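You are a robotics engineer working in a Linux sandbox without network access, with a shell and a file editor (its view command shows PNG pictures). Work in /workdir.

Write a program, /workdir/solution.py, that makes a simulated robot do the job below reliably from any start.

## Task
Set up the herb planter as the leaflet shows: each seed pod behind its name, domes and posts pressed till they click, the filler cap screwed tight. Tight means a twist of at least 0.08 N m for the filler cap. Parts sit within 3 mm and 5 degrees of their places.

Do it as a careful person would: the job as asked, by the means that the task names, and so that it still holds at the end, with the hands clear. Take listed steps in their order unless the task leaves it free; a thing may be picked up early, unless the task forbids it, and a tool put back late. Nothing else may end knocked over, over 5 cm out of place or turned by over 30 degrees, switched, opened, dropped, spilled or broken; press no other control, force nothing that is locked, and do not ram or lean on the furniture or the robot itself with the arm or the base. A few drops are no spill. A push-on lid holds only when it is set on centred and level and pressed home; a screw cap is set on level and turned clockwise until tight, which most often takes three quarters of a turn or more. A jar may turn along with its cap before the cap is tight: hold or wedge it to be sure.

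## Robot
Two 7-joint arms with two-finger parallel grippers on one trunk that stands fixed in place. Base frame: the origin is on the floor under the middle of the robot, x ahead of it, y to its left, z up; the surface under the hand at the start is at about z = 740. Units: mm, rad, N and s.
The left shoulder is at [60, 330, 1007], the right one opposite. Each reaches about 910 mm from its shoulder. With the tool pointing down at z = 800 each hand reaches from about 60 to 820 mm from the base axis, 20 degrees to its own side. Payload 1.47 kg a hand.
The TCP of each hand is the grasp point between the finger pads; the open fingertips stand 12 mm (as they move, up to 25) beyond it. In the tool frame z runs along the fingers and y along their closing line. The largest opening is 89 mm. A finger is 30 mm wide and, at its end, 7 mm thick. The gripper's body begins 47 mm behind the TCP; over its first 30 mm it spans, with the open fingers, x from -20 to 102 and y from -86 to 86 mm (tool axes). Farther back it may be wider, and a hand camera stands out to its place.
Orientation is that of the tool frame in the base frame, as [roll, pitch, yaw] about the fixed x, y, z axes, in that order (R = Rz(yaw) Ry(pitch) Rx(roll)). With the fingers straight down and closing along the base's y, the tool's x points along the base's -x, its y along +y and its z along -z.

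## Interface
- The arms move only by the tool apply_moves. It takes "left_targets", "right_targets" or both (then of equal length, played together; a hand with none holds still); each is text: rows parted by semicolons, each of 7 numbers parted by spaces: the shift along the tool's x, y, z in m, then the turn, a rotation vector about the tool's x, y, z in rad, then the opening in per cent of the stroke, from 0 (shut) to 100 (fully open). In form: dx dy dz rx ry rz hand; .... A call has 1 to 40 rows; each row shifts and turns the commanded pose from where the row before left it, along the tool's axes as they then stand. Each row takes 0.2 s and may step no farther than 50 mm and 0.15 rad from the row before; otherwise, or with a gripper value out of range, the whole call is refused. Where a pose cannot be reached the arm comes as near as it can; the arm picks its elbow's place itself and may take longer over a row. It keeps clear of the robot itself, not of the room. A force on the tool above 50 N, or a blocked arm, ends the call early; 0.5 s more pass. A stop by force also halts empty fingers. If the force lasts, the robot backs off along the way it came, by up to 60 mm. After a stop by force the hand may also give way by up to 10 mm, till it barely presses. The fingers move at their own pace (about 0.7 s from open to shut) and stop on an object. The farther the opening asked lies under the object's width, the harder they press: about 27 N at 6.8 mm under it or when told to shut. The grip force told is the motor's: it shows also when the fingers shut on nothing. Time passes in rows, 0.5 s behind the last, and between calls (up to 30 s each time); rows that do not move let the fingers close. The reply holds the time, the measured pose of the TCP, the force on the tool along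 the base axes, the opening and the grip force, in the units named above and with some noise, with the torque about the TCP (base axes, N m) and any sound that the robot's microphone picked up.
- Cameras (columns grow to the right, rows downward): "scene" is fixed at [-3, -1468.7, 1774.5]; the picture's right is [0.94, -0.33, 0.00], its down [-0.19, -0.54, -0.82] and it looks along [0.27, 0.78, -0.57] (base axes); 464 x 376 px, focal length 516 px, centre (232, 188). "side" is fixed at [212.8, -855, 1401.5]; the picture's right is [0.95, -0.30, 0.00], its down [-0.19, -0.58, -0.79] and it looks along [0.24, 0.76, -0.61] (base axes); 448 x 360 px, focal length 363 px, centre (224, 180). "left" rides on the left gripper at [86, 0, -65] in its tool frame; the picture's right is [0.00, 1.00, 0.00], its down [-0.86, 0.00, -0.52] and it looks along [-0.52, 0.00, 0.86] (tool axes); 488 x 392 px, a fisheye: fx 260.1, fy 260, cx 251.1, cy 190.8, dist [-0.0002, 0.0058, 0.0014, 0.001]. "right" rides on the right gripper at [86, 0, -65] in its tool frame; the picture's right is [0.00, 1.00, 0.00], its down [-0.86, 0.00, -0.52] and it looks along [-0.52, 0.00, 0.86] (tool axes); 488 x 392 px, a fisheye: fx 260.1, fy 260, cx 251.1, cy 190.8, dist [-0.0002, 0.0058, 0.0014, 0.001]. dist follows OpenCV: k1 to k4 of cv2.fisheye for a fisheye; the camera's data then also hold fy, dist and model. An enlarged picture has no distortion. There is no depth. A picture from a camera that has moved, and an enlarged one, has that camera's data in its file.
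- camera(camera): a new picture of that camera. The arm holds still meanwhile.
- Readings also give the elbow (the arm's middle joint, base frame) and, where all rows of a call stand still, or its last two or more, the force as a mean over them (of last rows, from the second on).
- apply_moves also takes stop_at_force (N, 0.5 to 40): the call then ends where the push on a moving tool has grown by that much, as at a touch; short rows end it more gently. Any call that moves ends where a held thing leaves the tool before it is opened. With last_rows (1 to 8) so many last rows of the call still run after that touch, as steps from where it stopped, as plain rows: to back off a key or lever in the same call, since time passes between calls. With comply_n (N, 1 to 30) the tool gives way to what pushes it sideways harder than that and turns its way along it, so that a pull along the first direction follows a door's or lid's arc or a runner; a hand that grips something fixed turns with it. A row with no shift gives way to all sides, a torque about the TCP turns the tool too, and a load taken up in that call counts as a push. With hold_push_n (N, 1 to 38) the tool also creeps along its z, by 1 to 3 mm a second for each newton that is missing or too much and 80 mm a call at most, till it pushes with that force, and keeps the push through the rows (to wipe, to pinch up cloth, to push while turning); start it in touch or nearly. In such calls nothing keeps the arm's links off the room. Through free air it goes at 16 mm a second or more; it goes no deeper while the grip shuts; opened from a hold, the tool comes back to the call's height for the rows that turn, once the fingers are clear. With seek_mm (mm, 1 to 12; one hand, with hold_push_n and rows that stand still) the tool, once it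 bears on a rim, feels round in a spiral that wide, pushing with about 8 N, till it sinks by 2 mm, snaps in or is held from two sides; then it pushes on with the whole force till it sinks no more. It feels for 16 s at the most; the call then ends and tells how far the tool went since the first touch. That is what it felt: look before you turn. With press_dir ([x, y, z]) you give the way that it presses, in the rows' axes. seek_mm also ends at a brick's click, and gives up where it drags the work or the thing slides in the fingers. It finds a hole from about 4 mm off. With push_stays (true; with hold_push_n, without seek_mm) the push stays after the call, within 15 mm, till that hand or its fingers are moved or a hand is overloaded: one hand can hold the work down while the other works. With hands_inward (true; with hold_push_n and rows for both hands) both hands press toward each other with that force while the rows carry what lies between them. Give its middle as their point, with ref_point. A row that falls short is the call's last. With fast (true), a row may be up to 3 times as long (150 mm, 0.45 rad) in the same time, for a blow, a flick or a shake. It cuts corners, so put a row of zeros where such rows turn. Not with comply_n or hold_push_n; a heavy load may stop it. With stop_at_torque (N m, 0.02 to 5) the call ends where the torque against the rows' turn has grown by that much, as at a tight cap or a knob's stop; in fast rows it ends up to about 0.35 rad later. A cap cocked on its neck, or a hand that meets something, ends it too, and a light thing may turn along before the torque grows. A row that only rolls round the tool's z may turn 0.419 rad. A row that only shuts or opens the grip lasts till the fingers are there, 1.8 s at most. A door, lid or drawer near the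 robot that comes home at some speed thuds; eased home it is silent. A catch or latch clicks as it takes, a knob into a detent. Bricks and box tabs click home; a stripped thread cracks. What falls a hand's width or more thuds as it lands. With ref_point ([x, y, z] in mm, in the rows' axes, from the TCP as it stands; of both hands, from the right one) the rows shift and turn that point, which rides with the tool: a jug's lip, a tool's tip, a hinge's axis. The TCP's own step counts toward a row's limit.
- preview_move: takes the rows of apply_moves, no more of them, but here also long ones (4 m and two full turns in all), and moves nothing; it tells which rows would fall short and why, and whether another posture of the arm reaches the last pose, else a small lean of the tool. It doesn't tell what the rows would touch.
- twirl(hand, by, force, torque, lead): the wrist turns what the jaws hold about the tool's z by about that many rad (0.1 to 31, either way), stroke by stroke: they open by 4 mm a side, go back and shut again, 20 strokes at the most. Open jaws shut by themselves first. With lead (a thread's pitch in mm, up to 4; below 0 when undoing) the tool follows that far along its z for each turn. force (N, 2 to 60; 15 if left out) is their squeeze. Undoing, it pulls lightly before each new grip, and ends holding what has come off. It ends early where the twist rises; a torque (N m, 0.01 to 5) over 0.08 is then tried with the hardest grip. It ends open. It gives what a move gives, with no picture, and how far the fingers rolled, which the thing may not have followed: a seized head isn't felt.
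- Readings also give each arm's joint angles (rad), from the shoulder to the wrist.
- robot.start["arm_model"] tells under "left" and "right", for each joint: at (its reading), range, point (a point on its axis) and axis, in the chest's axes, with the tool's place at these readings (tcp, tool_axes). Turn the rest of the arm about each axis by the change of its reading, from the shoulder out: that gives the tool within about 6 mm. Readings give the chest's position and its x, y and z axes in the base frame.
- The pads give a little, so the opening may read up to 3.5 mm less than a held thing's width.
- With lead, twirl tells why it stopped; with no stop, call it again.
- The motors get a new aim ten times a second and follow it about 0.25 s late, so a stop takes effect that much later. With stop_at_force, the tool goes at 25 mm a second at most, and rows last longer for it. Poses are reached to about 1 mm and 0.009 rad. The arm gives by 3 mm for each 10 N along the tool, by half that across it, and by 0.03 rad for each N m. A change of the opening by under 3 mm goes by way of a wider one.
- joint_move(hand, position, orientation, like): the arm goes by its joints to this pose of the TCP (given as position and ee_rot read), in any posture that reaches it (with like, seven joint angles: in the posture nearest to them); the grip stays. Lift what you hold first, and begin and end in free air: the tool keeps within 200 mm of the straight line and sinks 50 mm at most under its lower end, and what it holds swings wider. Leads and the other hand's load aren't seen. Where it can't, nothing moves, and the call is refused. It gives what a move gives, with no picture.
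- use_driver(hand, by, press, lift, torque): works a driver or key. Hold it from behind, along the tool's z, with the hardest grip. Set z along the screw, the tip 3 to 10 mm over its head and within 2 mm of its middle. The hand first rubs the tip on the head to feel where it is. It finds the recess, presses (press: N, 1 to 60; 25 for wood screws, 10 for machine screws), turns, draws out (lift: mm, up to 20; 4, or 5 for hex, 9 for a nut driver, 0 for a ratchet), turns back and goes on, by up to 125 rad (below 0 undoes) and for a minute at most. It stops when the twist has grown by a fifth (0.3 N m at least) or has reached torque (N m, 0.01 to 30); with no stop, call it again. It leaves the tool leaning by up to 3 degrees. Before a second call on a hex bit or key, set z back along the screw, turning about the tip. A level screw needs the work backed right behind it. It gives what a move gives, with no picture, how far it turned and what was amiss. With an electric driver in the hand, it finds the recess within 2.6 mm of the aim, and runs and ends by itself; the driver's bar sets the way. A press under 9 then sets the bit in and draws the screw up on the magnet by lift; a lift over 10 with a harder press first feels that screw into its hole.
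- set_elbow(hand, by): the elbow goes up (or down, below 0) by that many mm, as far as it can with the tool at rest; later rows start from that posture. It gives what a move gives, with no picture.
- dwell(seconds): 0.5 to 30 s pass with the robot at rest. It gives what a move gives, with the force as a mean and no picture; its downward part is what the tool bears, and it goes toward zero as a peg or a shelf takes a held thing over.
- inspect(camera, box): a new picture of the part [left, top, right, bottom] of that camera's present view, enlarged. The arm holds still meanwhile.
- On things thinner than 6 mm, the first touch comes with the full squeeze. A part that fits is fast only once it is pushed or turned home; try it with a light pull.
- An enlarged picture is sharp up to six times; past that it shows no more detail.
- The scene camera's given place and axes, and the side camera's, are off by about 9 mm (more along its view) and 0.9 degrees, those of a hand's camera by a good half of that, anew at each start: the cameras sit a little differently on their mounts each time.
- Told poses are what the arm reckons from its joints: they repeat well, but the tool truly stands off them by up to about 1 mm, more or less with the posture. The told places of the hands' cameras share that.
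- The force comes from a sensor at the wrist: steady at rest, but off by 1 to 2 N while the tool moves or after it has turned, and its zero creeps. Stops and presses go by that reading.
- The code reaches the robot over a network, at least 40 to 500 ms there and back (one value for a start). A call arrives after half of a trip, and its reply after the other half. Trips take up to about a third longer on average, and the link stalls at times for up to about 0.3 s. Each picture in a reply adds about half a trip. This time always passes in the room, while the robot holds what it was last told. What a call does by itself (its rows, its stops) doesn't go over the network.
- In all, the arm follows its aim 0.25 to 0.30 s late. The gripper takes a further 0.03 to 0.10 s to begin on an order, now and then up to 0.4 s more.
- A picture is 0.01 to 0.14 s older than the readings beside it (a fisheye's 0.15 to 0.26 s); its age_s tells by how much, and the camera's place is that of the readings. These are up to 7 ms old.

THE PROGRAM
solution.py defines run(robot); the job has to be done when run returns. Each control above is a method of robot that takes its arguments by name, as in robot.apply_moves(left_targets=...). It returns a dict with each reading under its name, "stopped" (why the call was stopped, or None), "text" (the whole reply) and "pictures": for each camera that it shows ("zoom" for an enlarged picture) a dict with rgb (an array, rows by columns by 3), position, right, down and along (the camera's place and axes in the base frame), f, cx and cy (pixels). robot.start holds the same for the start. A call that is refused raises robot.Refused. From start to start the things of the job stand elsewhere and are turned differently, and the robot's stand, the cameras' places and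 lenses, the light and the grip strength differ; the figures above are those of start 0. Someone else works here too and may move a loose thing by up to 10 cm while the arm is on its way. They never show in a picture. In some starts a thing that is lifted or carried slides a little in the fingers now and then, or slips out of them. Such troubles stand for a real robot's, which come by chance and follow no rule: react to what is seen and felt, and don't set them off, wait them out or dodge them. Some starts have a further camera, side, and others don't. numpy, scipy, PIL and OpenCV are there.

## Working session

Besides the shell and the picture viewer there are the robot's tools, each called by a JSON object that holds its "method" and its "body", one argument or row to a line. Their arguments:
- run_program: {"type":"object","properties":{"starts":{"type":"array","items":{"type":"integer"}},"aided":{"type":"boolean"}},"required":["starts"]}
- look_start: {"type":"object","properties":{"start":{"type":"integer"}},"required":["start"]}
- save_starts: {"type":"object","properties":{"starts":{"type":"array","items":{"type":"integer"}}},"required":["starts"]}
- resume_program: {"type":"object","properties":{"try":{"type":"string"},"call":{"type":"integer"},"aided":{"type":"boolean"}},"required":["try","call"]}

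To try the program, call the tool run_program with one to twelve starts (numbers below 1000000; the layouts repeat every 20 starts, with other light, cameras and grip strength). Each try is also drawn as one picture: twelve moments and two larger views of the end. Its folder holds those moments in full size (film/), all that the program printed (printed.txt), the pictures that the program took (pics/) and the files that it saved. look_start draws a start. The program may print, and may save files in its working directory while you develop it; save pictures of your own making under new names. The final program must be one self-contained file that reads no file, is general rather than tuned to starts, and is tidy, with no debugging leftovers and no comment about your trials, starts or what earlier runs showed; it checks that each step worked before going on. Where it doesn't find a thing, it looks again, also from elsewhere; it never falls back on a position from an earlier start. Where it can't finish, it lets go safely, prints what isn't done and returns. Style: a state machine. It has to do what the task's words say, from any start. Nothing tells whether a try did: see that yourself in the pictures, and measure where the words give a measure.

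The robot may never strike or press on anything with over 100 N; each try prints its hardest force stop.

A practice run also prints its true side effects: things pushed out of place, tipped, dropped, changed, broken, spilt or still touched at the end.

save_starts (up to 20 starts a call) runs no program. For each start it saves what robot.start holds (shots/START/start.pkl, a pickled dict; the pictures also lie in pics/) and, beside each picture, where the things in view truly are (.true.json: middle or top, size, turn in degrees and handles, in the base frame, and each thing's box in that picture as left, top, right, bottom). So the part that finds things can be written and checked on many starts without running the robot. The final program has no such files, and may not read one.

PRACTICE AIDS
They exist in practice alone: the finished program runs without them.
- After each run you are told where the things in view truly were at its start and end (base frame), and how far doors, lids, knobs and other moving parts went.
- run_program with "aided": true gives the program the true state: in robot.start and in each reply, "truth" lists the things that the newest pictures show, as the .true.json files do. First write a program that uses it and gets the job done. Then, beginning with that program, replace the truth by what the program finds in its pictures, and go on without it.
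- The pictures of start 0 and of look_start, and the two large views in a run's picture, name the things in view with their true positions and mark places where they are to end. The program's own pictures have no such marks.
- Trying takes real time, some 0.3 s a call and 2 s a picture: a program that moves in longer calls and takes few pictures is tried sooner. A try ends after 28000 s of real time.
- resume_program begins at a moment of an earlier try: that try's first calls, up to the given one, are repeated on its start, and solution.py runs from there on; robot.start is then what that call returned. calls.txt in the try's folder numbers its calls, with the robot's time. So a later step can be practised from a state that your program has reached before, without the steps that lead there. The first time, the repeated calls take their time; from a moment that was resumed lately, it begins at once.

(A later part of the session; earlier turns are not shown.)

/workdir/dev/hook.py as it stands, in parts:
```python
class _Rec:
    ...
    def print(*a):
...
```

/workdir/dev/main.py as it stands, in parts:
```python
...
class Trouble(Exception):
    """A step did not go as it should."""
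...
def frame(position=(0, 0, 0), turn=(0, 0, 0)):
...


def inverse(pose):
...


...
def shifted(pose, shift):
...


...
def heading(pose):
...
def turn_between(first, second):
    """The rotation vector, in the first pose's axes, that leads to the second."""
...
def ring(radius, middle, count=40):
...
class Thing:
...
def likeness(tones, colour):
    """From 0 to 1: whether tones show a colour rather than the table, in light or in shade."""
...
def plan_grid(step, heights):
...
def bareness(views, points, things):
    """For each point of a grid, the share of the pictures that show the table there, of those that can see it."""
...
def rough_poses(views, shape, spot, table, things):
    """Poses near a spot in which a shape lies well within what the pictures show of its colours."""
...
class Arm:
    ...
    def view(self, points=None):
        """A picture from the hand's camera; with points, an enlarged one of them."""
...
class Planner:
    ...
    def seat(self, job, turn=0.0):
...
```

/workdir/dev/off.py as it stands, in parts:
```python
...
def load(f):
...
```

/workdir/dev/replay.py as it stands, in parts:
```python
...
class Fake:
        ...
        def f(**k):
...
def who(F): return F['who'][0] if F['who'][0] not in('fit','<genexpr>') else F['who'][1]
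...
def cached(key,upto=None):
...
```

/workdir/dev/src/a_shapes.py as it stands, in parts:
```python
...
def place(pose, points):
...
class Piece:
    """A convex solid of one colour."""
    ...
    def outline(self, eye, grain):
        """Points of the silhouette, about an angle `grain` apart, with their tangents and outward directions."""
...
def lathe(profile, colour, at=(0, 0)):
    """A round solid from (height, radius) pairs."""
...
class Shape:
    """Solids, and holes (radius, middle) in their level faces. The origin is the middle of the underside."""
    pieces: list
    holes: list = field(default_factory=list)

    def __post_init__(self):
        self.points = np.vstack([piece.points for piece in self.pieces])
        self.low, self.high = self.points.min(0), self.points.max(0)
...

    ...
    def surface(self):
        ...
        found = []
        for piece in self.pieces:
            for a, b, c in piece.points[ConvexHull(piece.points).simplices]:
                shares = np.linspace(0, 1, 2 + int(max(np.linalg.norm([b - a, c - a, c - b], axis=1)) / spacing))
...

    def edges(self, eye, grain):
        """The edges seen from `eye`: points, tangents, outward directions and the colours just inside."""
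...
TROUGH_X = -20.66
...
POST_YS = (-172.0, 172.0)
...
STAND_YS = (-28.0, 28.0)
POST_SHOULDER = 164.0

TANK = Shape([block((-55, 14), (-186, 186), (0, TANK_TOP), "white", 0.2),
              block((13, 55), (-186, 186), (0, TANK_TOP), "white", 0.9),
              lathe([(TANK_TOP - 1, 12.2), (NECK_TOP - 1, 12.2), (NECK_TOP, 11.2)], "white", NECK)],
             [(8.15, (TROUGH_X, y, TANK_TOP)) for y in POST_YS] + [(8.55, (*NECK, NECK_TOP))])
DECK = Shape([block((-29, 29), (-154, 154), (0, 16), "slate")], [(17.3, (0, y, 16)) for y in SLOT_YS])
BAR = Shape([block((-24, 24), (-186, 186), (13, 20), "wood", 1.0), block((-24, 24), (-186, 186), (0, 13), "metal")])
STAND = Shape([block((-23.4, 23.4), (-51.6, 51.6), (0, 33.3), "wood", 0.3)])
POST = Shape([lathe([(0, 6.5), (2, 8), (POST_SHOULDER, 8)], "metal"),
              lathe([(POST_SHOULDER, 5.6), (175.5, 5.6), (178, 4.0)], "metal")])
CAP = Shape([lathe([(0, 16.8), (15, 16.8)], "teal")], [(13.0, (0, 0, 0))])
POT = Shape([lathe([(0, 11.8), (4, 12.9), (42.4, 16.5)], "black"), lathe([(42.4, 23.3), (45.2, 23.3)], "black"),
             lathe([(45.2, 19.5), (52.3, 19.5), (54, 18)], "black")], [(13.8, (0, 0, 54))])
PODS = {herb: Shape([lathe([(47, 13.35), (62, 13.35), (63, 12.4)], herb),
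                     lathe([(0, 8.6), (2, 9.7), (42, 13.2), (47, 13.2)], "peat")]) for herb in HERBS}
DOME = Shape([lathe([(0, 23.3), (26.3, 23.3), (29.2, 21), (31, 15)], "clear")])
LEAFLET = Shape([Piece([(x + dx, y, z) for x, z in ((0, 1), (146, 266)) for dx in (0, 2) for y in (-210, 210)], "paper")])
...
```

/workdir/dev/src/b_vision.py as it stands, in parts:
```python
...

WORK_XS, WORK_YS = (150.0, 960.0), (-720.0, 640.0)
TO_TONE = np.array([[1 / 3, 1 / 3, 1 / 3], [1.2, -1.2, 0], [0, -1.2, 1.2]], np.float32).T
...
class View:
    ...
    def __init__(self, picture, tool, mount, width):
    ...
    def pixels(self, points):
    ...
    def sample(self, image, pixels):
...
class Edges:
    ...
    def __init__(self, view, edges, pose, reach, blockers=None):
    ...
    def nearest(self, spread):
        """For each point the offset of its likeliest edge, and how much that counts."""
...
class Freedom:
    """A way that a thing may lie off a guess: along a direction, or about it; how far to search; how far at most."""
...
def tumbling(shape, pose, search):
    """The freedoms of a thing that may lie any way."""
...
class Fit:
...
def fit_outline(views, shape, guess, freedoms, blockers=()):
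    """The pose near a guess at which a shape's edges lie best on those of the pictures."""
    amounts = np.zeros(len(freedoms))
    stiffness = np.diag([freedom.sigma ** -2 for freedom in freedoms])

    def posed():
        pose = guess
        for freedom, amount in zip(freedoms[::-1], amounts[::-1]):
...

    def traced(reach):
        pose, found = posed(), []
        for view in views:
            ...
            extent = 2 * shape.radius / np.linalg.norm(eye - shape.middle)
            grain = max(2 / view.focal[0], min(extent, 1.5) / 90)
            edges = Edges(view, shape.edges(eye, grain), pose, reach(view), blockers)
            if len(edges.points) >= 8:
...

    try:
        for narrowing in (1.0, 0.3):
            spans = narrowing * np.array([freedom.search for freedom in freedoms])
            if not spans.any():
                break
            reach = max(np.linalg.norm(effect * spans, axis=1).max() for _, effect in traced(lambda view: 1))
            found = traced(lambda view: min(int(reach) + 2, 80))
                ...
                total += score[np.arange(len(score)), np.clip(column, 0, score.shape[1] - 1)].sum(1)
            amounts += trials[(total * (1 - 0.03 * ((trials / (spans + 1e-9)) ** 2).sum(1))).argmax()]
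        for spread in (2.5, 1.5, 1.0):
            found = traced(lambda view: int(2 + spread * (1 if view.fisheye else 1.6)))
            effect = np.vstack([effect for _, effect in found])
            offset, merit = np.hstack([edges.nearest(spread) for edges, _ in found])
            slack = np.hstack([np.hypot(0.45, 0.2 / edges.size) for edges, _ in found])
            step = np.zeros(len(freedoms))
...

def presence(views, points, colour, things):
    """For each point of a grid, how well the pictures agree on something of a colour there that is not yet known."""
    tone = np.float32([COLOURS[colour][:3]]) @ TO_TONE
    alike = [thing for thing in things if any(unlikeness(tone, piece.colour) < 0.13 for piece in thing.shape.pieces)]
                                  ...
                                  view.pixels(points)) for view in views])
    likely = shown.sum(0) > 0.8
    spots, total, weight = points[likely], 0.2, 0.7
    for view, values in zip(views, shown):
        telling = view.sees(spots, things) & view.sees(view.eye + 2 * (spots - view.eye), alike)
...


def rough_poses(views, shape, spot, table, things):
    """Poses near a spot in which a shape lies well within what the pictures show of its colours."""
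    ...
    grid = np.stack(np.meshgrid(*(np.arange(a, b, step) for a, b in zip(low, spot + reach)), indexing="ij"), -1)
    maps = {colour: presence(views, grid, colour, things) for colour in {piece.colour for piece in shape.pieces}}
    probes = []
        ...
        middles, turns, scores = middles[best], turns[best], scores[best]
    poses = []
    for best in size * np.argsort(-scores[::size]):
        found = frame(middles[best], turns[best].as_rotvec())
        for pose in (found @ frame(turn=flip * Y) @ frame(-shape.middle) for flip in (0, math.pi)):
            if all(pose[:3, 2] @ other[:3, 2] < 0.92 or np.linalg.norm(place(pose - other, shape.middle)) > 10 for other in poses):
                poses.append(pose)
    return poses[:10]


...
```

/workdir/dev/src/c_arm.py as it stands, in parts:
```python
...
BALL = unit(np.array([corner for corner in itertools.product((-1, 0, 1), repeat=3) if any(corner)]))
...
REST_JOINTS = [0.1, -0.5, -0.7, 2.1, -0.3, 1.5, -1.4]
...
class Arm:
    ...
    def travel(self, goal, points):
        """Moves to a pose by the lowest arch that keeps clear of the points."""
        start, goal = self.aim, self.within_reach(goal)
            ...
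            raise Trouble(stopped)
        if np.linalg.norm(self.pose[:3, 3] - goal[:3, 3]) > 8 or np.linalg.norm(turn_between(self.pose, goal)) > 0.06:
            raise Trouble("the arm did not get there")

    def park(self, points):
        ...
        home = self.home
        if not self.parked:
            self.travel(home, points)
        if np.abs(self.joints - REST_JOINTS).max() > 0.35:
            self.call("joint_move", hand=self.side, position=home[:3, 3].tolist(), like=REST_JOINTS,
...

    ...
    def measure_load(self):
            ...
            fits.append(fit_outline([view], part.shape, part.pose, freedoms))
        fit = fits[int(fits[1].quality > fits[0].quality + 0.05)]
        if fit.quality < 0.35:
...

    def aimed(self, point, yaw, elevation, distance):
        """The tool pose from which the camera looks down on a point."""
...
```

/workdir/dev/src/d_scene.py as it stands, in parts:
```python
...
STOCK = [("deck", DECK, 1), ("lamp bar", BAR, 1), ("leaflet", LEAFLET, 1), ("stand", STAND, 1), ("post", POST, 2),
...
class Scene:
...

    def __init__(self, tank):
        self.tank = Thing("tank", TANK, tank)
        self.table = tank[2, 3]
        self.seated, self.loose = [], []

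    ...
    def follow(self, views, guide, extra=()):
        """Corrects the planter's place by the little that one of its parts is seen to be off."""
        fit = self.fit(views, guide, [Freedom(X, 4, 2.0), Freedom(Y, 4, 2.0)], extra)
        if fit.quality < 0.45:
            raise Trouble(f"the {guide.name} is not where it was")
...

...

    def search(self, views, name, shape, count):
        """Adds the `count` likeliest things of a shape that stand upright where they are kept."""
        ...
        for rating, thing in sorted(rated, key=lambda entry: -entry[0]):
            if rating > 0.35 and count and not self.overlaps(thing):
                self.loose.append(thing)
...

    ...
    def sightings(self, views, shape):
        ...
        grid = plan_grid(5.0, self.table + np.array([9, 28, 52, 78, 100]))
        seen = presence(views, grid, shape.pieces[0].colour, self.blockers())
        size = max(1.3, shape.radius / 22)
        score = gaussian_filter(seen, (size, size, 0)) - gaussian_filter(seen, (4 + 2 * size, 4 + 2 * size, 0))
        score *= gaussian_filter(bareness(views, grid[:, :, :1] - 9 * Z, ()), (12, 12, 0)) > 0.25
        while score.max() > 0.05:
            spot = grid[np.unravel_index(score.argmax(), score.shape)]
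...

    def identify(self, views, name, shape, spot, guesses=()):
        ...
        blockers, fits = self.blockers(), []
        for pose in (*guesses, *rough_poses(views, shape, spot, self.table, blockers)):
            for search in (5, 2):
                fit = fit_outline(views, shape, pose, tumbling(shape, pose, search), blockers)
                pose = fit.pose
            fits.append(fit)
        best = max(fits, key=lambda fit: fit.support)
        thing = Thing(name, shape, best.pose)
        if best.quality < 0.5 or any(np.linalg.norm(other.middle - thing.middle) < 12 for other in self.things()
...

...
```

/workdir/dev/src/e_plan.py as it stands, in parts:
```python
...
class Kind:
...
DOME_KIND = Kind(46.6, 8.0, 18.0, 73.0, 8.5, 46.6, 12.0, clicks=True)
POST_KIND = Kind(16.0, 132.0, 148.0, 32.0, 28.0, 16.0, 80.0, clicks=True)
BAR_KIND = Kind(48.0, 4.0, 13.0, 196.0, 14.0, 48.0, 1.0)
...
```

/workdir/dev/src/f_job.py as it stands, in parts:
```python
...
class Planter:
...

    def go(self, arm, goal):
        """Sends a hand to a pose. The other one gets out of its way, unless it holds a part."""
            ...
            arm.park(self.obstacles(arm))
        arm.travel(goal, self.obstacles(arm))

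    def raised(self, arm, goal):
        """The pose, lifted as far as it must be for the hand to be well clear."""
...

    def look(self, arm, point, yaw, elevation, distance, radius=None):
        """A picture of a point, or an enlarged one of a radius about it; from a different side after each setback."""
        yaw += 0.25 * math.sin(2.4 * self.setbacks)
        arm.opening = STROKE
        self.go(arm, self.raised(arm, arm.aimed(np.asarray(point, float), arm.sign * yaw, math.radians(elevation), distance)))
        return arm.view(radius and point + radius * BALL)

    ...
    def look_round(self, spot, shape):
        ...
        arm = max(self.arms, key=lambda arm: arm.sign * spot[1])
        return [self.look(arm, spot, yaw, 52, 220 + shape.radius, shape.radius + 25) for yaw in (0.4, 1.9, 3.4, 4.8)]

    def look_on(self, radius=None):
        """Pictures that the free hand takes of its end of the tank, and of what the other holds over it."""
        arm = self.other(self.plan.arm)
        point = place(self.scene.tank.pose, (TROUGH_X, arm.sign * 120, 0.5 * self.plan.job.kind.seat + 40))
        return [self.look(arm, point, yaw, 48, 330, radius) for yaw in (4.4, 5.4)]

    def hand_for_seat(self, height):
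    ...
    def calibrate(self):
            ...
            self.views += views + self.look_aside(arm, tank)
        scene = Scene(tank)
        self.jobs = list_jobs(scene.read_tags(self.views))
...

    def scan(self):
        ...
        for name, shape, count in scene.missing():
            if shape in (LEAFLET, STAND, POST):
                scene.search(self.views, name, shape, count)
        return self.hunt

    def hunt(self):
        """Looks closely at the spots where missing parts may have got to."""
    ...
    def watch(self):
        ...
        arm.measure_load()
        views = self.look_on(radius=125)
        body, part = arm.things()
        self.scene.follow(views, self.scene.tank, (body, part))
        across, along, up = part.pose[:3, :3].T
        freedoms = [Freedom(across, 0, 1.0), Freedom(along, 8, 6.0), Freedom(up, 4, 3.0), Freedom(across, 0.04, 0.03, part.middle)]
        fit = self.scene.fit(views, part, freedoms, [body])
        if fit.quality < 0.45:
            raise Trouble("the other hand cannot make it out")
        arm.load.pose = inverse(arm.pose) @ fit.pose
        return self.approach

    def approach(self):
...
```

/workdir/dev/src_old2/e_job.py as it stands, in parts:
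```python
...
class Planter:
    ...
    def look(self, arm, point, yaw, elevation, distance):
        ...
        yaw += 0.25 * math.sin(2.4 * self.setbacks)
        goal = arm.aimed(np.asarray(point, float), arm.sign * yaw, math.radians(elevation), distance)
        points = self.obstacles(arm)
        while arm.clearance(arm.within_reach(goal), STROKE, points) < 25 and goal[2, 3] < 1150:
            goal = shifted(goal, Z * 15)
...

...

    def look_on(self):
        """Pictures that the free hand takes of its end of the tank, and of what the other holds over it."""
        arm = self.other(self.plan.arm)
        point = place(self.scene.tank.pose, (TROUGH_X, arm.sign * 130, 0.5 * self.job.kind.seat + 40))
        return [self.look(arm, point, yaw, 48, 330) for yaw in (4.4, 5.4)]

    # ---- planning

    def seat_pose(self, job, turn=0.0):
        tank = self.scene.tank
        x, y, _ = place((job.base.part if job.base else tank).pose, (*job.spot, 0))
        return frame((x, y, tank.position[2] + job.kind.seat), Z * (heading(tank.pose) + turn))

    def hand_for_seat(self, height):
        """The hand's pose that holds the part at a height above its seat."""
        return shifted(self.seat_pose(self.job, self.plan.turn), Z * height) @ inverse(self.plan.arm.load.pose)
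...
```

```bash
cd /workdir/dev && cat > ed1.py <<'E'
def sub(f,a,b,n=1):
    s=open('src/'+f).read(); assert s.count(a)>=1,(f,a); assert n!=1 or s.count(a)==1,(f,a,s.count(a)); open('src/'+f,'w').write(s.replace(a,b))
E
cat > e.py <<'E'
from ed1 import sub
# shapes
sub('a_shapes.py','''    holes: list = field(default_factory=list)

''','''    holes: list = field(default_factory=list)
    outlined: bool = True

''')
sub('a_shapes.py','''        for piece in self.pieces:
            points, tangents, outward = piece.outline(eye, grain)''','''        for piece in self.pieces if self.outlined else ():
            points, tangents, outward = piece.outline(eye, grain)''')
sub('a_shapes.py','''POST = Shape([lathe([(0, 6.5), (2, 8), (POST_SHOULDER, 8)], "metal"),
              lathe([(POST_SHOULDER, 5.6), (175.5, 5.6), (178, 4.0)], "metal")])
''','''TANK_MOUTHS = Shape(TANK.pieces, TANK.holes, outlined=False)
POST = Shape([lathe([(0, 6.5), (2, 8), (POST_SHOULDER, 8)], "metal"),
              lathe([(POST_SHOULDER, 5.6), (175.5, 5.6), (178, 4.0)], "metal")])
SEATED_POSTS = Shape([Piece(piece.points + (TROUGH_X, y, POST_SEAT), "metal") for y in POST_YS for piece in POST.pieces])
''')
sub('a_shapes.py','POST_SHOULDER = 164.0\n','POST_SEAT, POST_SHOULDER = 32.0, 164.0\n')
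sub('e_plan.py','Kind(16.0, 132.0, 148.0, 32.0,','Kind(16.0, 132.0, 148.0, POST_SEAT,')
# fit
sub('b_vision.py','''    stiffness = np.diag([freedom.sigma ** -2 for freedom in freedoms])

''','''    stiffness = np.diag([freedom.sigma ** -2 for freedom in freedoms])
    play = 0.2 if len(views) == 1 else 0.45

''')
sub('b_vision.py','''    def traced(reach):
        pose, found = posed(), []''','''    def traced(reach):
        pose, found = posed(), []''')
sub('b_vision.py','''            grain = max(2 / view.focal[0], min(extent, 1.5) / 90)
''','''            grain = np.clip(extent / 90, 2 / view.focal[0], 4.5 / view.focal[0])
''')
sub('b_vision.py','''        for narrowing in (1.0, 0.3):
            spans = narrowing * np.array([freedom.search for freedom in freedoms])
            if not spans.any():
                break
''','''        spans = np.array([freedom.search for freedom in freedoms])
        for narrowing in (0.3, 0.3, 0.3) if spans.any() else ():
''')
sub('b_vision.py','''            amounts += trials[(total * (1 - 0.03 * ((trials / (spans + 1e-9)) ** 2).sum(1))).argmax()]
''','''            amounts += trials[(total * (1 - 0.03 * ((trials / (spans + 1e-9)) ** 2).sum(1))).argmax()]
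            if blur <= 3 and spans.sum() < sum(freedom.search for freedom in freedoms):
                break
            spans = narrowing * spans
''')
sub('b_vision.py','''            found = traced(lambda view: int(2 + spread * (1 if view.fisheye else 1.6)))''','''            found = traced(lambda view: int(2 + spread * (1 if view.fisheye else 8 * play)))''')
sub('b_vision.py','''np.hstack([edges.nearest(spread) for edges, _ in found])''','''np.hstack([edges.nearest(spread if edges.view.fisheye else 5 * play * spread) for edges, _ in found])''')
sub('b_vision.py','''np.hypot(0.45, 0.2 / edges.size)''','''np.hypot(0.45, play / edges.size)''')
E
python e.py && sed -n '/^def fit_outline/,/^def plan_grid/p' src/b_vision.py | head -5; cat > t5.py <<'E'
# refit all cached fits with the current code
from replay import *
import collections,time
SH=dict(TANK=TANK,DECK=DECK,BAR=BAR,STAND=STAND,POST=POST,CAP=CAP,POT=POT,DOME=DOME,LEAFLET=LEAFLET,**PODS)
S=collections.defaultdict(list)
for key in sys.argv[1].split(','):
    m,fits=cached(key)
    for F in fits:
        if who(F)=='identify' and F['sn']=='DECK': continue
        t=time.time(); f=fit_outline(F['views'],SH[F['sn']],F['guess'],F['fr'],F['blockers']); t=time.time()-t
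        d=np.abs(place(f.pose,SH[F['sn']].points)-place(F['fit'].pose,SH[F['sn']].points)).max()
        S[(who(F),F['sn'] if F['sn'] not in PODS else 'POD',F['fit'].quality>.4)].append((F['fit'].quality,f.quality,d,t))
for k in sorted(S):
    a=np.array(S[k]); print(k,len(a),'old',np.percentile(a[:,0],[0,50,100]),'new',np.percentile(a[:,1],[0,50,100]),'d',np.percentile(a[:,2],[50,100]),'t %.2f'%a[:,3].mean())
E
python t5.py 016_start1,016_start2,016_start11
```

```text
def fit_outline(views, shape, guess, freedoms, blockers=()):
    """The pose near a guess at which a shape's edges lie best on those of the pictures."""
    amounts = np.zeros(len(freedoms))
    stiffness = np.diag([freedom.sigma ** -2 for freedom in freedoms])
    play = 0.2 if len(views) == 1 else 0.45
('calibrate', 'TANK', np.False_) 3 old [0.28 0.33 0.36] new [0.28 0.33 0.36] d [0. 0.] t 0.06
('calibrate', 'TANK', np.True_) 78 old [0.48 0.96 1.  ] new [0.48 0.97 1.  ] d [2.54 9.08] t 0.06
('check', 'BAR', np.True_) 2 old [0.95 0.98 1.  ] new [0.96 0.98 1.  ] d [0.03 0.05] t 0.03
('check', 'CAP', np.True_) 3 old [0.85 0.87 0.89] new [0.85 0.87 0.89] d [0. 0.] t 0.07
('check', 'DECK', np.True_) 3 old [0.7  0.88 0.89] new [0.7  0.88 0.89] d [0.06 0.2 ] t 0.07
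('check', 'DOME', np.True_) 13 old [0.97 0.99 1.  ] new [0.97 0.99 1.  ] d [0. 0.] t 0.07
('check', 'POD', np.True_) 15 old [0.89 1.   1.  ] new [0.89 1.   1.  ] d [0. 0.] t 0.04
('check', 'POST', np.True_) 4 old [0.69 0.8  0.87] new [0.69 0.8  0.87] d [0. 0.] t 0.03
('check', 'POT', np.True_) 15 old [0.69 0.78 0.82] new [0.69 0.78 0.82] d [0. 0.] t 0.08
('find', 'BAR', np.True_) 2 old [0.99 1.   1.  ] new [1. 1. 1.] d [0.02 0.03] t 0.04
('find', 'CAP', np.True_) 3 old [0.88 0.96 0.96] new [0.88 0.96 0.96] d [0. 0.] t 0.06
('find', 'DECK', np.True_) 3 old [0.96 0.98 0.99] new [0.95 0.99 0.99] d [0.01 0.02] t 0.06
('find', 'DOME', np.True_) 14 old [0.77 1.   1.  ] new [0.77 1.   1.  ] d [0. 0.] t 0.04
('find', 'POD', np.True_) 15 old [0.79 0.89 0.93] new [0.79 0.89 0.93] d [0. 0.] t 0.05
('find', 'POT', np.True_) 16 old [0.72 0.78 0.82] new [0.72 0.78 0.82] d [0. 0.] t 0.06
('find', 'STAND', np.True_) 4 old [0.68 0.71 0.96] new [0.68 0.71 0.96] d [0. 0.] t 0.07
('follow', 'DECK', np.True_) 15 old [0.69 0.96 1.  ] new [0.68 0.97 0.99] d [0.01 0.04] t 0.06
('follow', 'POT', np.True_) 28 old [0.62 0.71 0.83] new [0.62 0.71 0.83] d [0. 0.] t 0.05
('follow', 'TANK', np.False_) 1 old [0.39 0.39 0.39] new [0.36 0.36 0.36] d [0.03 0.03] t 0.07
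('follow', 'TANK', np.True_) 16 old [0.41 0.79 0.85] new [0.38 0.81 0.92] d [0.06 0.14] t 0.08
('gone', 'BAR', np.True_) 2 old [0.6  0.6  0.61] new [0.65 0.66 0.67] d [0.03 0.03] t 0.05
('gone', 'DOME', np.True_) 6 old [0.58 0.69 0.82] new [0.62 0.71 0.87] d [0.03 0.04] t 0.02
('gone', 'LEAFLET', np.True_) 1 old [0.68 0.68 0.68] new [0.73 0.73 0.73] d [0.03 0.03] t 0.03
('gone', 'POD', np.True_) 5 old [0.72 0.77 0.81] new [0.73 0.79 0.84] d [0.01 0.01] t 0.02
('gone', 'POST', np.True_) 4 old [0.63 0.68 0.76] new [0.68 0.71 0.79] d [0.02 0.05] t 0.02
('gone', 'POT', np.True_) 4 old [0.79 0.83 0.89] new [0.85 0.87 0.9 ] d [0.02 0.03] t 0.03
('gone', 'STAND', np.True_) 2 old [0.75 0.79 0.83] new [0.81 0.83 0.85] d [0.04 0.04] t 0.03
('identify', 'DOME', np.False_) 30 old [0.19 0.31 0.4 ] new [0.3  0.45 0.53] d [0.58 3.54] t 0.16
('identify', 'DOME', np.True_) 10 old [0.42 0.61 0.89] new [0.53 0.77 0.97] d [0.18 1.57] t 0.16
('identify', 'POT', np.False_) 18 old [0.15 0.26 0.37] new [0.23 0.37 0.49] d [0.68 1.7 ] t 0.22
('identify', 'POT', np.True_) 2 old [0.74 0.74 0.75] new [0.83 0.84 0.84] d [0.09 0.12] t 0.19
('locate_tank', 'TANK', np.False_) 7 old [0.2  0.27 0.38] new [0.21 0.28 0.39] d [0.02 0.09] t 0.18
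('locate_tank', 'TANK', np.True_) 14 old [0.77 0.88 0.93] new [0.78 0.88 0.94] d [0.02 0.09] t 0.19
('measure_load', 'BAR', np.True_) 10 old [0.62 0.83 0.98] new [0.62 0.83 0.98] d [0.04 0.21] t 0.03
('measure_load', 'CAP', np.True_) 10 old [0.62 0.65 0.71] new [0.61 0.65 0.7 ] d [0.07 0.47] t 0.13
('measure_load', 'DECK', np.True_) 6 old [0.8  0.91 0.95] new [0.8  0.91 0.95] d [0.01 0.03] t 0.09
('measure_load', 'DOME', np.True_) 26 old [0.88 0.98 1.  ] new [0.9  0.99 1.  ] d [0.03 2.13] t 0.08
('measure_load', 'POD', np.True_) 30 old [0.59 0.77 0.93] new [0.59 0.78 0.94] d [0.04 0.35] t 0.09
('measure_load', 'POST', np.True_) 8 old [0.71 0.91 0.93] new [0.71 0.89 0.92] d [0.04 0.62] t 0.05
('measure_load', 'POT', np.True_) 30 old [0.49 0.66 0.74] new [0.51 0.66 0.75] d [0.02 1.12] t 0.13
('search', 'BAR', np.False_) 1 old [0.37 0.37 0.37] new [0.39 0.39 0.39] d [0.26 0.26] t 0.17
('search', 'BAR', np.True_) 11 old [0.41 0.52 0.65] new [0.43 0.54 0.68] d [0.11 2.78] t 0.16
('search', 'CAP', np.True_) 3 old [0.69 0.86 0.91] new [0.71 0.87 0.92] d [0.01 0.02] t 0.06
('search', 'DECK', np.False_) 1 old [0.28 0.28 0.28] new [0.28 0.28 0.28] d [0.21 0.21] t 0.07
('search', 'DECK', np.True_) 11 old [0.45 0.69 0.94] new [0.49 0.71 0.96] d [0.02 0.1 ] t 0.27
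('search', 'DOME', np.False_) 6 old [0.12 0.17 0.28] new [0.13 0.19 0.3 ] d [0.04 0.18] t 0.03
('search', 'DOME', np.True_) 15 old [0.54 0.7  0.81] new [0.58 0.72 0.83] d [0.04 0.09] t 0.06
('search', 'LEAFLET', np.False_) 15 old [0.07 0.25 0.4 ] new [0.09 0.26 0.78] d [ 0.07 86.55] t 0.07
('search', 'LEAFLET', np.True_) 17 old [0.41 0.6  0.81] new [0.42 0.62 0.84] d [0.05 0.9 ] t 0.12
('search', 'POD', np.False_) 13 old [0.1  0.13 0.21] new [0.1  0.15 0.24] d [0.12 0.22] t 0.08
('search', 'POD', np.True_) 24 old [0.62 0.71 0.82] new [0.65 0.75 0.83] d [0.02 0.26] t 0.07
('search', 'POST', np.True_) 6 old [0.46 0.63 0.76] new [0.57 0.67 0.79] d [0.04 0.13] t 0.20
('search', 'POT', np.False_) 9 old [0.08 0.19 0.29] new [0.09 0.19 0.33] d [0.05 1.85] t 0.09
('search', 'POT', np.True_) 15 old [0.63 0.77 0.91] new [0.68 0.82 0.94] d [0.02 0.11] t 0.10
('search', 'STAND', np.False_) 6 old [0.15 0.29 0.38] new [0.15 0.3  0.38] d [0.07 0.27] t 0.07
('search', 'STAND', np.True_) 6 old [0.46 0.54 0.87] new [0.46 0.57 0.89] d [0.02 0.04] t 0.06
('watch', 'BAR', np.True_) 5 old [0.51 0.73 0.86] new [0.77 0.91 0.98] d [0.18 0.33] t 0.09
('watch', 'DECK', np.True_) 3 old [0.69 0.91 0.94] new [0.83 0.93 0.95] d [0.08 0.19] t 0.13
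```

```bash
cd /workdir/dev && cat > e.py <<'E'
from ed1 import sub
sub('b_vision.py','''def fit_outline(views, shape, guess, freedoms, blockers=()):
    """The pose near a guess at which a shape's edges lie best on those of the pictures."""''','''def fit_outline(views, shape, guess, freedoms, blockers=(), play=0.2):
    """The pose near a guess at which a shape's edges lie best on those of the pictures, give or take `play` mm."""''')
sub('b_vision.py','''    play = 0.2 if len(views) == 1 else 0.45
''','')
sub('b_vision.py','''        for narrowing in (0.3, 0.3, 0.3) if spans.any() else ():
''','''        for stage in range(3 if spans.any() else 0):
''')
sub('b_vision.py','''            if blur <= 3 and spans.sum() < sum(freedom.search for freedom in freedoms):
                break
            spans = narrowing * spans
''','''            if stage and blur <= 3:
                break
            spans = 0.3 * spans
''')
sub('b_vision.py','''    poses = []
    for best in size * np.argsort(-scores[::size]):
        found = frame(middles[best], turns[best].as_rotvec())
        for pose in (found @ frame(turn=flip * Y) @ frame(-shape.middle) for flip in (0, math.pi)):
            if all(pose[:3, 2] @ other[:3, 2] < 0.92 or np.linalg.norm(place(pose - other, shape.middle)) > 10 for other in poses):
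                poses.append(pose)
    return poses[:10]
''','''    found = [frame(middles[best], turns[best].as_rotvec()) for best in size * np.argsort(-scores[::size])]
    level = [frame(found[0][:3, 3], Z * heading(found[0]))]
    if shape.height < 2 * shape.high[0] and shape.round:
        level += [level[0] @ frame(turn=Z * yaw) @ frame(turn=Y * math.pi / 2) for yaw in np.arange(7) * math.pi / 7]
    poses = []
    for middle, flip in itertools.product(level + found, (0, math.pi)):
        pose = middle @ frame(turn=flip * Y) @ frame(-shape.middle)
        if all(pose[:3, 2] @ other[:3, 2] < 0.93 or np.linalg.norm(place(pose - other, shape.middle)) > 10 for other in poses):
            poses.append(pose)
    return poses[:2 * len(level) + 10]


def lid_is_up(views, pose):
    """Whether a dome's lid is at the end that its pose says: the lid shines brighter than the open end."""
    def brightness(height):
        points = place(pose, np.vstack([ring(radius, (0, 0, height)) for radius in (8, 13, 17)]))
        return sum(view.sample(view.tones, view.pixels(points)[None])[..., 0].mean() for view in views)

    return brightness(DOME.height - 2) > brightness(2)
''')
# scene
sub('d_scene.py','''        fit = self.fit(views, guide, [Freedom(X, 4, 2.0), Freedom(Y, 4, 2.0)], extra)
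''','''        shape = TANK_MOUTHS if guide is self.tank else guide.shape
        fit = fit_outline(views, shape, guide.pose, [Freedom(X, 5, 2.0), Freedom(Y, 5, 2.0)], self.blockers(guide, extra))
''')
sub('d_scene.py','''    def search(self, views, name, shape, count):''','''    def search(self, views, name, shape, count, least=0.35):''')
sub('d_scene.py','''            if rating > 0.35 and count''','''            if rating > least and count''')
sub('d_scene.py','''            for search in (5, 2):
                fit = fit_outline(views, shape, pose, tumbling(shape, pose, search), blockers)
                pose = fit.pose
            fits.append(fit)
        best = max(fits, key=lambda fit: fit.support)
''','''            for search in (7, 2) if shape.round else (30, 8, 2):
                fit = fit_outline(views, shape, pose, tumbling(shape, pose, search), blockers)
                pose = fit.pose
            fits.append(fit)
        best = max(fits, key=lambda fit: fit.support if shape is not DOME or lid_is_up(views, fit.pose) else -np.inf)
''')
# arm
sub('c_arm.py','''        """Moves to a pose by the lowest arch that keeps clear of the points."""''','''        """Moves to a pose by the lowest arch that keeps clear of the points; returns whether it got there."""''')
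sub('c_arm.py','''        if np.linalg.norm(self.pose[:3, 3] - goal[:3, 3]) > 8 or np.linalg.norm(turn_between(self.pose, goal)) > 0.06:
            raise Trouble("the arm did not get there")
''','''        return np.linalg.norm(self.pose[:3, 3] - goal[:3, 3]) < 8 and np.linalg.norm(turn_between(self.pose, goal)) < 0.06
''')
sub('c_arm.py','''        if not self.parked:
            self.travel(home, points)
''','''        if not self.parked and not self.travel(home, points):
            self.travel(shifted(self.aim, Z * max(home[2, 3] - self.aim[2, 3], 0)), points)
''')
sub('c_arm.py','''        if np.abs(self.joints - REST_JOINTS).max() > 0.35:''','''        if not self.parked or np.abs(self.joints - REST_JOINTS).max() > 0.35:''')
sub('c_arm.py','''fits[0].quality + 0.05''','''fits[0].quality + 0.08''')
# job
sub('f_job.py','''    def go(self, arm, goal):''','''    def go(self, arm, goal, exactly=True):''')
sub('f_job.py','''        arm.travel(goal, self.obstacles(arm))

''','''        if not arm.travel(goal, self.obstacles(arm)) and exactly:
            raise Trouble("the arm did not get there")

''')
sub('f_job.py','''        self.go(arm, self.raised(arm, arm.aimed(np.asarray(point, float), arm.sign * yaw, math.radians(elevation), distance)))
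''','''        goal = arm.aimed(np.asarray(point, float), arm.sign * yaw, math.radians(elevation), distance)
        self.go(arm, self.raised(arm, goal), exactly=False)
''')
sub('f_job.py','''    def look_on(self, radius=None):
        """Pictures that the free hand takes of its end of the tank, and of what the other holds over it."""
        arm = self.other(self.plan.arm)
        point = place(self.scene.tank.pose, (TROUGH_X, arm.sign * 120, 0.5 * self.plan.job.kind.seat + 40))
        return [self.look(arm, point, yaw, 48, 330, radius) for yaw in (4.4, 5.4)]
''','''    def look_on(self):
        """Pictures that the free hand takes of the tank while the other holds a part."""
        arm = self.other(self.plan.arm)
        point = place(self.scene.tank.pose, (TROUGH_X, arm.sign * 120, 0.5 * self.plan.job.kind.seat + 40))
        return [self.look(arm, point, yaw, 48, 330) for yaw in (4.4, 5.4)]

    def look_at_ends(self):
        """Enlarged pictures that the free hand takes of both ends of the long part that the other holds over its seat."""
        arm, kind, views = self.other(self.plan.arm), self.plan.job.kind, []
        reach = self.plan.part.shape.high[1] - 10
        near, far = place(self.scene.tank.pose, [(TROUGH_X, side * arm.sign * reach, kind.seat + kind.entry + 8) for side in (1, -1)])
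        for yaw, elevation in ((4.9, 40), (5.7, 35)):
            views += [self.look(arm, near + 0.15 * (far - near), yaw, elevation, 300, 50, near), arm.view(far + 50 * BALL)]
        return views
''')
sub('f_job.py','''    def look(self, arm, point, yaw, elevation, distance, radius=None):
        """A picture of a point, or an enlarged one of a radius about it; from a different side after each setback."""
''','''    def look(self, arm, point, yaw, elevation, distance, detail=None):
        """A picture toward a point, or an enlarged one of a detail; from a different side after each setback."""
''')
sub('f_job.py','return arm.view(radius and point + radius * BALL)','return arm.view(detail)')
sub('f_job.py','''yaw, elevation, 300, 50, near), arm''','''yaw, elevation, 300, near + 50 * BALL), arm''')
sub('f_job.py','''        return [self.look(arm, spot, yaw, 52, 220 + shape.radius, shape.radius + 25) for yaw in (0.4, 1.9, 3.4, 4.8)]''','''        detail = spot + (1.4 * shape.radius + 12) * BALL
        return [self.look(arm, spot, yaw, 52, 220 + shape.radius, detail) for yaw in (0.4, 1.9, 3.4, 4.8)]''')
sub('f_job.py','''            if shape in (LEAFLET, STAND, POST):
                scene.search(self.views, name, shape, count)
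''','''            if shape in (LEAFLET, STAND, POST):
                scene.search(self.views, name, shape, count)
            elif shape in (DECK, BAR):
                scene.search(self.views, name, shape, count, least=0.5)
''')
sub('f_job.py','''        views = self.look_on(radius=125)
        body, part = arm.things()
        self.scene.follow(views, self.scene.tank, (body, part))
        across, along, up = part.pose[:3, :3].T
        freedoms = [Freedom(across, 0, 1.0), Freedom(along, 8, 6.0), Freedom(up, 4, 3.0), Freedom(across, 0.04, 0.03, part.middle)]
        fit = self.scene.fit(views, part, freedoms, [body])
        if fit.quality < 0.45:
            raise Trouble("the other hand cannot make it out")
        arm.load.pose = inverse(arm.pose) @ fit.pose
        return self.approach
''','''        views, tank = self.look_at_ends(), self.scene.tank
        body, part = arm.things()
        guide = Thing("guide", SEATED_POSTS if part.shape is BAR else TANK, tank.pose)
        seen = []
        for thing, other in ((guide, part), (part, guide)):
            across, along, up = thing.pose[:3, :3].T
            freedoms = [Freedom(across, 4, 3.0), Freedom(along, 7, 6.0), Freedom(up, 4, 3.0),
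                        Freedom(up, 0.015, 0.01, thing.middle), Freedom(across, 0.04 * (thing is part), 0.02, thing.middle)]
            seen.append(fit_outline(views, thing.shape, thing.pose, freedoms, (body, other), play=0.45))
        if min(fit.quality for fit in seen) < 0.45:
            raise Trouble("the other hand cannot make it out")
        arm.load.pose = inverse(arm.pose) @ tank.pose @ inverse(seen[0].pose) @ seen[1].pose
        return self.approach
''')
E
python e.py && cat > t6.py <<'E'
from replay import *
import time,io,contextlib
from h1 import convert
# identify on recorded close views with the current code
SHN={'POT':('net pot',POT),'DOME':('dome',DOME),'DECK':('deck',DECK)}
for key,lim in (('016_start2',400),('016_start7',95)):
    m,fits=cached(key); L=[F for F in fits if who(F)=='identify' and F['k']<lim]
    for k in sorted({F['k'] for F in L}):
        F=[F for F in L if F['k']==k][0]; name,shape=SHN[F['sn']]
        sc=Scene(frame((2000,0,740))); sc.loose=[Thing(b.name,{n:s for n,s,c in STOCK+[('tank',TANK,1)]}[b.name],b.pose) for b in F['blockers']]
        v=F['views']; c=np.array([w.pose[:3,2] for w in v]); e=np.array([w.eye for w in v]); A=sum(np.eye(3)-np.outer(d,d) for d in c); spot=np.linalg.solve(A,sum((np.eye(3)-np.outer(d,d))@p for d,p in zip(c,e)))
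        spot[2]=max(spot[2],749)
        t=time.time(); th=sc.identify(v,name,shape,spot); print(key,k,name,spot,th and (th.position,th.pose[:3,2]),'%.0fs'%(time.time()-t))
        if th and shape is DOME: print(lid_is_up(v,th.pose))
E
python t6.py
```

```text
016_start2 125 net pot [465.09 194.98 793.17] (array([463.33, 196.57, 740.  ]), array([0., 0., 1.])) 8s
016_start2 360 dome [ 425.38 -395.39  768.22] (array([ 425.87, -393.66,  740.  ]), array([0., 0., 1.])) 13s
True
016_start2 368 dome [ 355.4  -535.4   768.32] (array([ 345.39, -556.12,  771.22]), array([-0.01,  0.02, -1.  ])) 8s
True
016_start7 83 deck [ 395.38 -140.04  749.95] None 18s
016_start7 93 deck [399.95  80.61 750.41] None 18s
```

```bash
cd /workdir/dev && cat > t7.py <<'E'
from replay import *
import time
m,fits=cached('016_start7'); L=[F for F in fits if who(F)=='identify' and F['k']==83]; F=L[0]
SH={n:s for n,s,c in STOCK+[('tank',TANK,1)]}
bl=[Thing(b.name,SH[b.name],b.pose) for b in F['blockers']]; v=F['views']; spot=np.array([395,-140,749.])
for pose in rough_poses(v,DECK,spot,740,bl):
    p0=pose
    for s in (30,8,2): f=fit_outline(v,DECK,pose,tumbling(DECK,pose,s),bl); pose=f.pose
    print(place(p0,DECK.middle),p0[:3,1],p0[:3,2],'q %.2f %d'%(f.quality,f.count),place(pose,DECK.middle),pose[:3,1],pose[:3,2])
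ims=[]
for w in v: ims+=[cv2.resize(w.lens['rgb'],(300,300)),cv2.resize(np.uint8(255*likeness(cv2.GaussianBlur(w.tones,(0,0),.8),'slate'))[...,None].repeat(3,2),(300,300))]
save(ims,4)
E
python t7.py
```

```text
[ 200.87 -129.59  803.02] [-0.26  0.97  0.  ] [0. 0. 1.] q 0.15 815 [ 206.7  -158.82  809.6 ] [-0.18  0.97 -0.16] [-0.21  0.12  0.97]
[ 200.87 -129.59  803.02] [-0.26  0.97  0.  ] [ 0.  0. -1.] q 0.28 444 [ 199.73 -137.61  810.89] [-0.26  0.94 -0.23] [-0.09 -0.26 -0.96]
[ 200.87 -129.59  803.02] [-0.08  0.99 -0.08] [-0.91 -0.04  0.41] q 0.22 700 [ 209.64 -159.45  804.57] [-0.  1. -0.] [-0.85 -0.    0.53]
[ 200.87 -129.59  803.02] [-0.08  0.99 -0.08] [ 0.91  0.04 -0.41] q 0.20 708 [ 205.67 -157.35  799.35] [-0.  1. -0.] [ 0.82  0.   -0.57]
[ 214.09 -111.15  838.45] [-0.17  0.96 -0.23] [-0.89 -0.05  0.45] q 0.15 510 [234.9  -93.64 860.25] [-0.22  0.87 -0.45] [-0.95 -0.07  0.31]
[ 214.09 -111.15  838.45] [-0.17  0.96 -0.23] [ 0.89  0.05 -0.45] q 0.28 826 [ 211.77 -134.05  801.86] [-0.  1. -0.] [ 0.9   0.   -0.43]
[ 235.86 -194.66  830.03] [-0.26 -0.91 -0.34] [ 0.61  0.11 -0.78] q 0.27 641 [ 267.79 -188.88  824.06] [-0.44 -0.85 -0.3 ] [ 0.57  0.   -0.82]
[ 235.86 -194.66  830.03] [-0.26 -0.91 -0.34] [-0.61 -0.11  0.78] q 0.15 820 [ 281.06 -224.92  835.41] [-0.32 -0.92 -0.22] [-0.62  0.02  0.79]
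[222.88 -77.42 833.28] [ 0.19 -0.93  0.31] [-0.77  0.05  0.64] q 0.15 742 [ 265.42 -111.11  848.14] [ 0.18 -0.97  0.16] [-0.74 -0.03  0.67]
[222.88 -77.42 833.28] [ 0.19 -0.93  0.31] [ 0.77 -0.05 -0.64] q 0.18 615 [246.01 -78.4  830.47] [ 0.28 -0.93  0.25] [ 0.6  -0.03 -0.8 ]
[266.23 -61.64 861.04] [-0.46  0.84 -0.3 ] [ 0.15 -0.26 -0.95] q 0.19 495 [301.37 -40.6  863.34] [-0.34  0.91 -0.24] [ 0.13 -0.2  -0.97]
[266.23 -61.64 861.04] [-0.46  0.84 -0.3 ] [-0.15  0.26  0.95] q 0.14 693 [279.72 -43.58 871.1 ] [-0.42  0.83 -0.37] [-0.38  0.21  0.9 ]
```

View /workdir/dev/v.png

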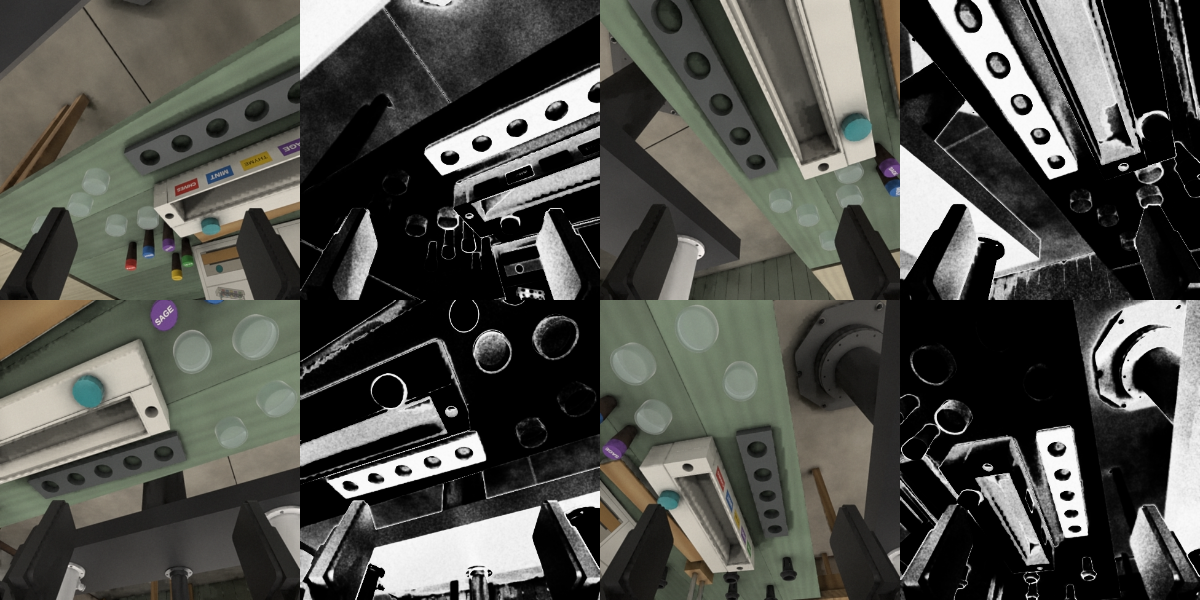

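```bash
cd /workdir/dev && cat > t8.py <<'E'
from replay import *
import io,contextlib
ims=[]
for key in ('016_start1','016_start2','016_start7','016_start8','016_start10','016_start11'):
    m,fits=cached(key)
    vs={id(v):v for F in fits if who(F)=='search' and F['k']<34 for v in F['views']}; vs=list(vs.values())
    grid=plan_grid(10.,[740.]); b=bareness(vs,grid,())[...,0]
    bare=cv2.morphologyEx(np.uint8(b>0.55),cv2.MORPH_OPEN,np.ones((3,3)))
    pts=grid[bare>0][:,0,:2]; print(key,len(vs),pts.min(0),pts.max(0))
    im=np.dstack([np.uint8(255*b),255*bare,0*bare])[::-1,::-1]; ims.append(cv2.resize(im,None,fx=3,fy=3,interpolation=cv2.INTER_NEAREST))
save(ims,3)
E
python t8.py
```

```text
016_start1 12 [ 320. -570.] [950. 630.]
016_start2 12 [ 330. -670.] [950. 540.]
016_start7 12 [ 330. -620.] [950. 590.]
016_start8 12 [ 230. -620.] [940. 600.]
016_start10 12 [ 220. -720.] [940. 500.]
016_start11 12 [ 220. -720.] [950. 500.]
```

View /workdir/dev/v.png

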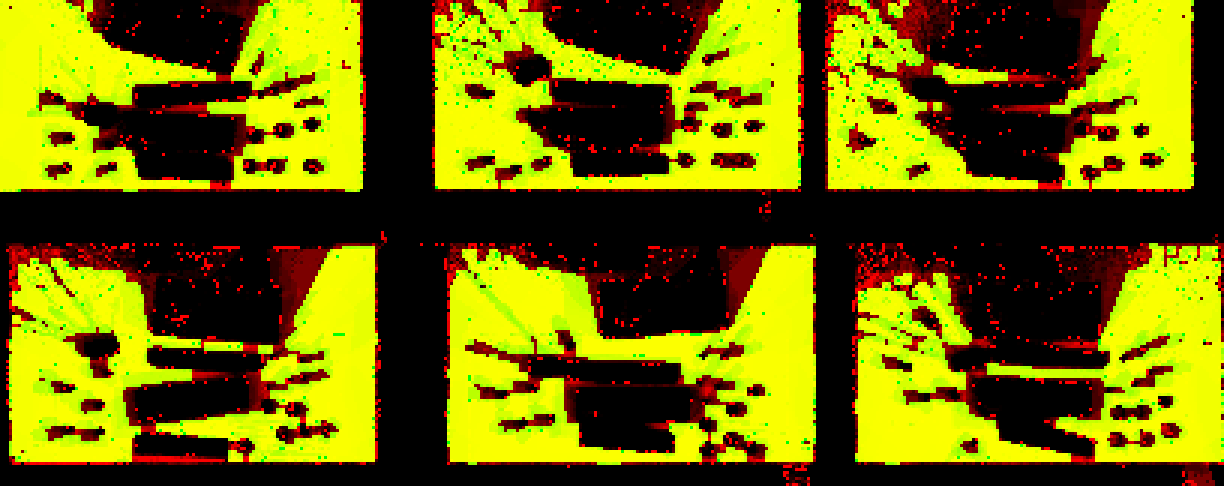

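```bash
cd /workdir/dev && cat > e.py <<'E'
from ed1 import sub
sub('b_vision.py','(-720.0, 640.0)','(-760.0, 720.0)')
sub('b_vision.py','''def presence(views, points, colour, things):
    """For each point of a grid, how well the pictures agree on something of a colour there that is not yet known."""
''','''def table_edges(views, height):
    """The lines that bound the table, as rows (a, b, c) with a x + b y + c < 0 inside."""
    grid = plan_grid(10.0, [height])
    bare = cv2.morphologyEx(np.uint8(bareness(views, grid, ())[..., 0] > 0.55), cv2.MORPH_OPEN, np.ones((5, 5)))
    if not bare.any():
        raise Trouble("the table cannot be made out")
    return ConvexHull(grid[bare > 0][:, 0, :2]).equations


def presence(views, points, colour, things, edges):
    """For each point of a grid, how well the pictures agree on something of a colour there that is not yet known."""
''')
sub('b_vision.py','''    likely = shown.sum(0) > 0.8
''','''    likely = shown.sum(0) > 0.8
    likely[likely] = (points[likely][:, :2] @ edges[:, :2].T + edges[:, 2]).max(1) < 15
''')
sub('b_vision.py','def rough_poses(views, shape, spot, table, things):','def rough_poses(views, shape, spot, table, things, edges):')
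sub('b_vision.py','presence(views, grid, colour, things) for','presence(views, grid, colour, things, edges) for')
sub('d_scene.py','''    def __init__(self, tank):
        self.tank = Thing("tank", TANK, tank)
        self.table = tank[2, 3]
''','''    def __init__(self, tank, views):
        self.tank = Thing("tank", TANK, tank)
        self.table = tank[2, 3]
        self.edges = table_edges(views, self.table)
''')
sub('d_scene.py','shape.pieces[0].colour, self.blockers())','shape.pieces[0].colour, self.blockers(), self.edges)')
sub('d_scene.py','''        score *= gaussian_filter(bareness(views, grid[:, :, :1] - 9 * Z, ()), (12, 12, 0)) > 0.25
''','')
sub('d_scene.py','self.table, blockers)):','self.table, blockers, self.edges)):')
sub('f_job.py','Scene(tank)','Scene(tank, self.views)')
E
python e.py; sed -i 's/rough_poses(v,DECK,spot,740,bl)/rough_poses(v,DECK,spot,740,bl,np.array([[-1,0,330.]]))/' t7.py; python t7.py | cut -c1-170
```

```text
[ 383.96 -117.82  847.81] [0.99 0.16 0.  ] [0. 0. 1.] q 0.08 1132 [ 401.32 -152.09  837.46] [ 1.   -0.01 -0.04] [0.04 0.04 1.  ]
[ 383.96 -117.82  847.81] [0.99 0.16 0.  ] [ 0. -0. -1.] q 0.09 596 [ 388.77 -148.59  815.55] [ 0.96  0.25 -0.14] [-0.14 -0.01 -0.99]
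[ 383.96 -117.82  847.81] [ 0.16  0.88 -0.45] [ 0.98 -0.11  0.14] q 0.13 791 [ 413.59 -128.01  827.86] [ 0.38  0.82 -0.44] [ 0.91 -0.26  0.31]
[ 383.96 -117.82  847.81] [ 0.16  0.88 -0.45] [-0.98  0.11 -0.14] q 0.16 598 [ 418.8  -115.59  821.01] [ 0.38  0.82 -0.43] [-0.91  0.24 -0.33]
[ 470.67 -128.03  860.05] [-0.65  0.28 -0.71] [-0.73  0.05  0.68] q 0.20 636 [ 500.34 -132.46  846.19] [-0.49  0.25 -0.83] [-0.86  0.04  0.51]
[ 470.67 -128.03  860.05] [-0.65  0.28 -0.71] [ 0.73 -0.05 -0.68] q 0.29 488 [ 455.8 -151.1  865.2] [-0.63  0.27 -0.73] [ 0.76 -0.01 -0.65]
[389.84 -80.47 850.3 ] [ 0.05  0.8  -0.6 ] [ 0.5  -0.54 -0.68] q 0.12 743 [ 410.03 -104.85  848.31] [ 0.2   0.72 -0.66] [ 0.49 -0.66 -0.57]
[389.84 -80.47 850.3 ] [ 0.05  0.8  -0.6 ] [-0.5   0.54  0.68] q 0.12 1042 [ 409.98 -110.21  841.74] [-0.11  0.77 -0.62] [-0.38  0.55  0.74]
[392.7  -63.23 846.13] [ 0.08  0.84 -0.54] [ 0.44 -0.52 -0.74] q 0.18 651 [410.52 -74.16 802.9 ] [-0.16  0.87 -0.46] [ 0.46 -0.34 -0.82]
[392.7  -63.23 846.13] [ 0.08  0.84 -0.54] [-0.44  0.52  0.74] q 0.17 928 [418.83 -47.4  849.16] [-0.08  0.86 -0.5 ] [-0.52  0.39  0.76]
[373.43 -62.4  824.23] [-0.16 -0.85  0.5 ] [-0.09 -0.49 -0.87] q 0.17 653 [403.09 -76.94 798.54] [ 0.05 -0.91  0.41] [-0.01 -0.41 -0.91]
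[373.43 -62.4  824.23] [-0.16 -0.85  0.5 ] [0.09 0.49 0.87] q 0.11 926 [389.62 -73.79 811.13] [-0.02 -0.79  0.61] [0.06 0.61 0.79]
```

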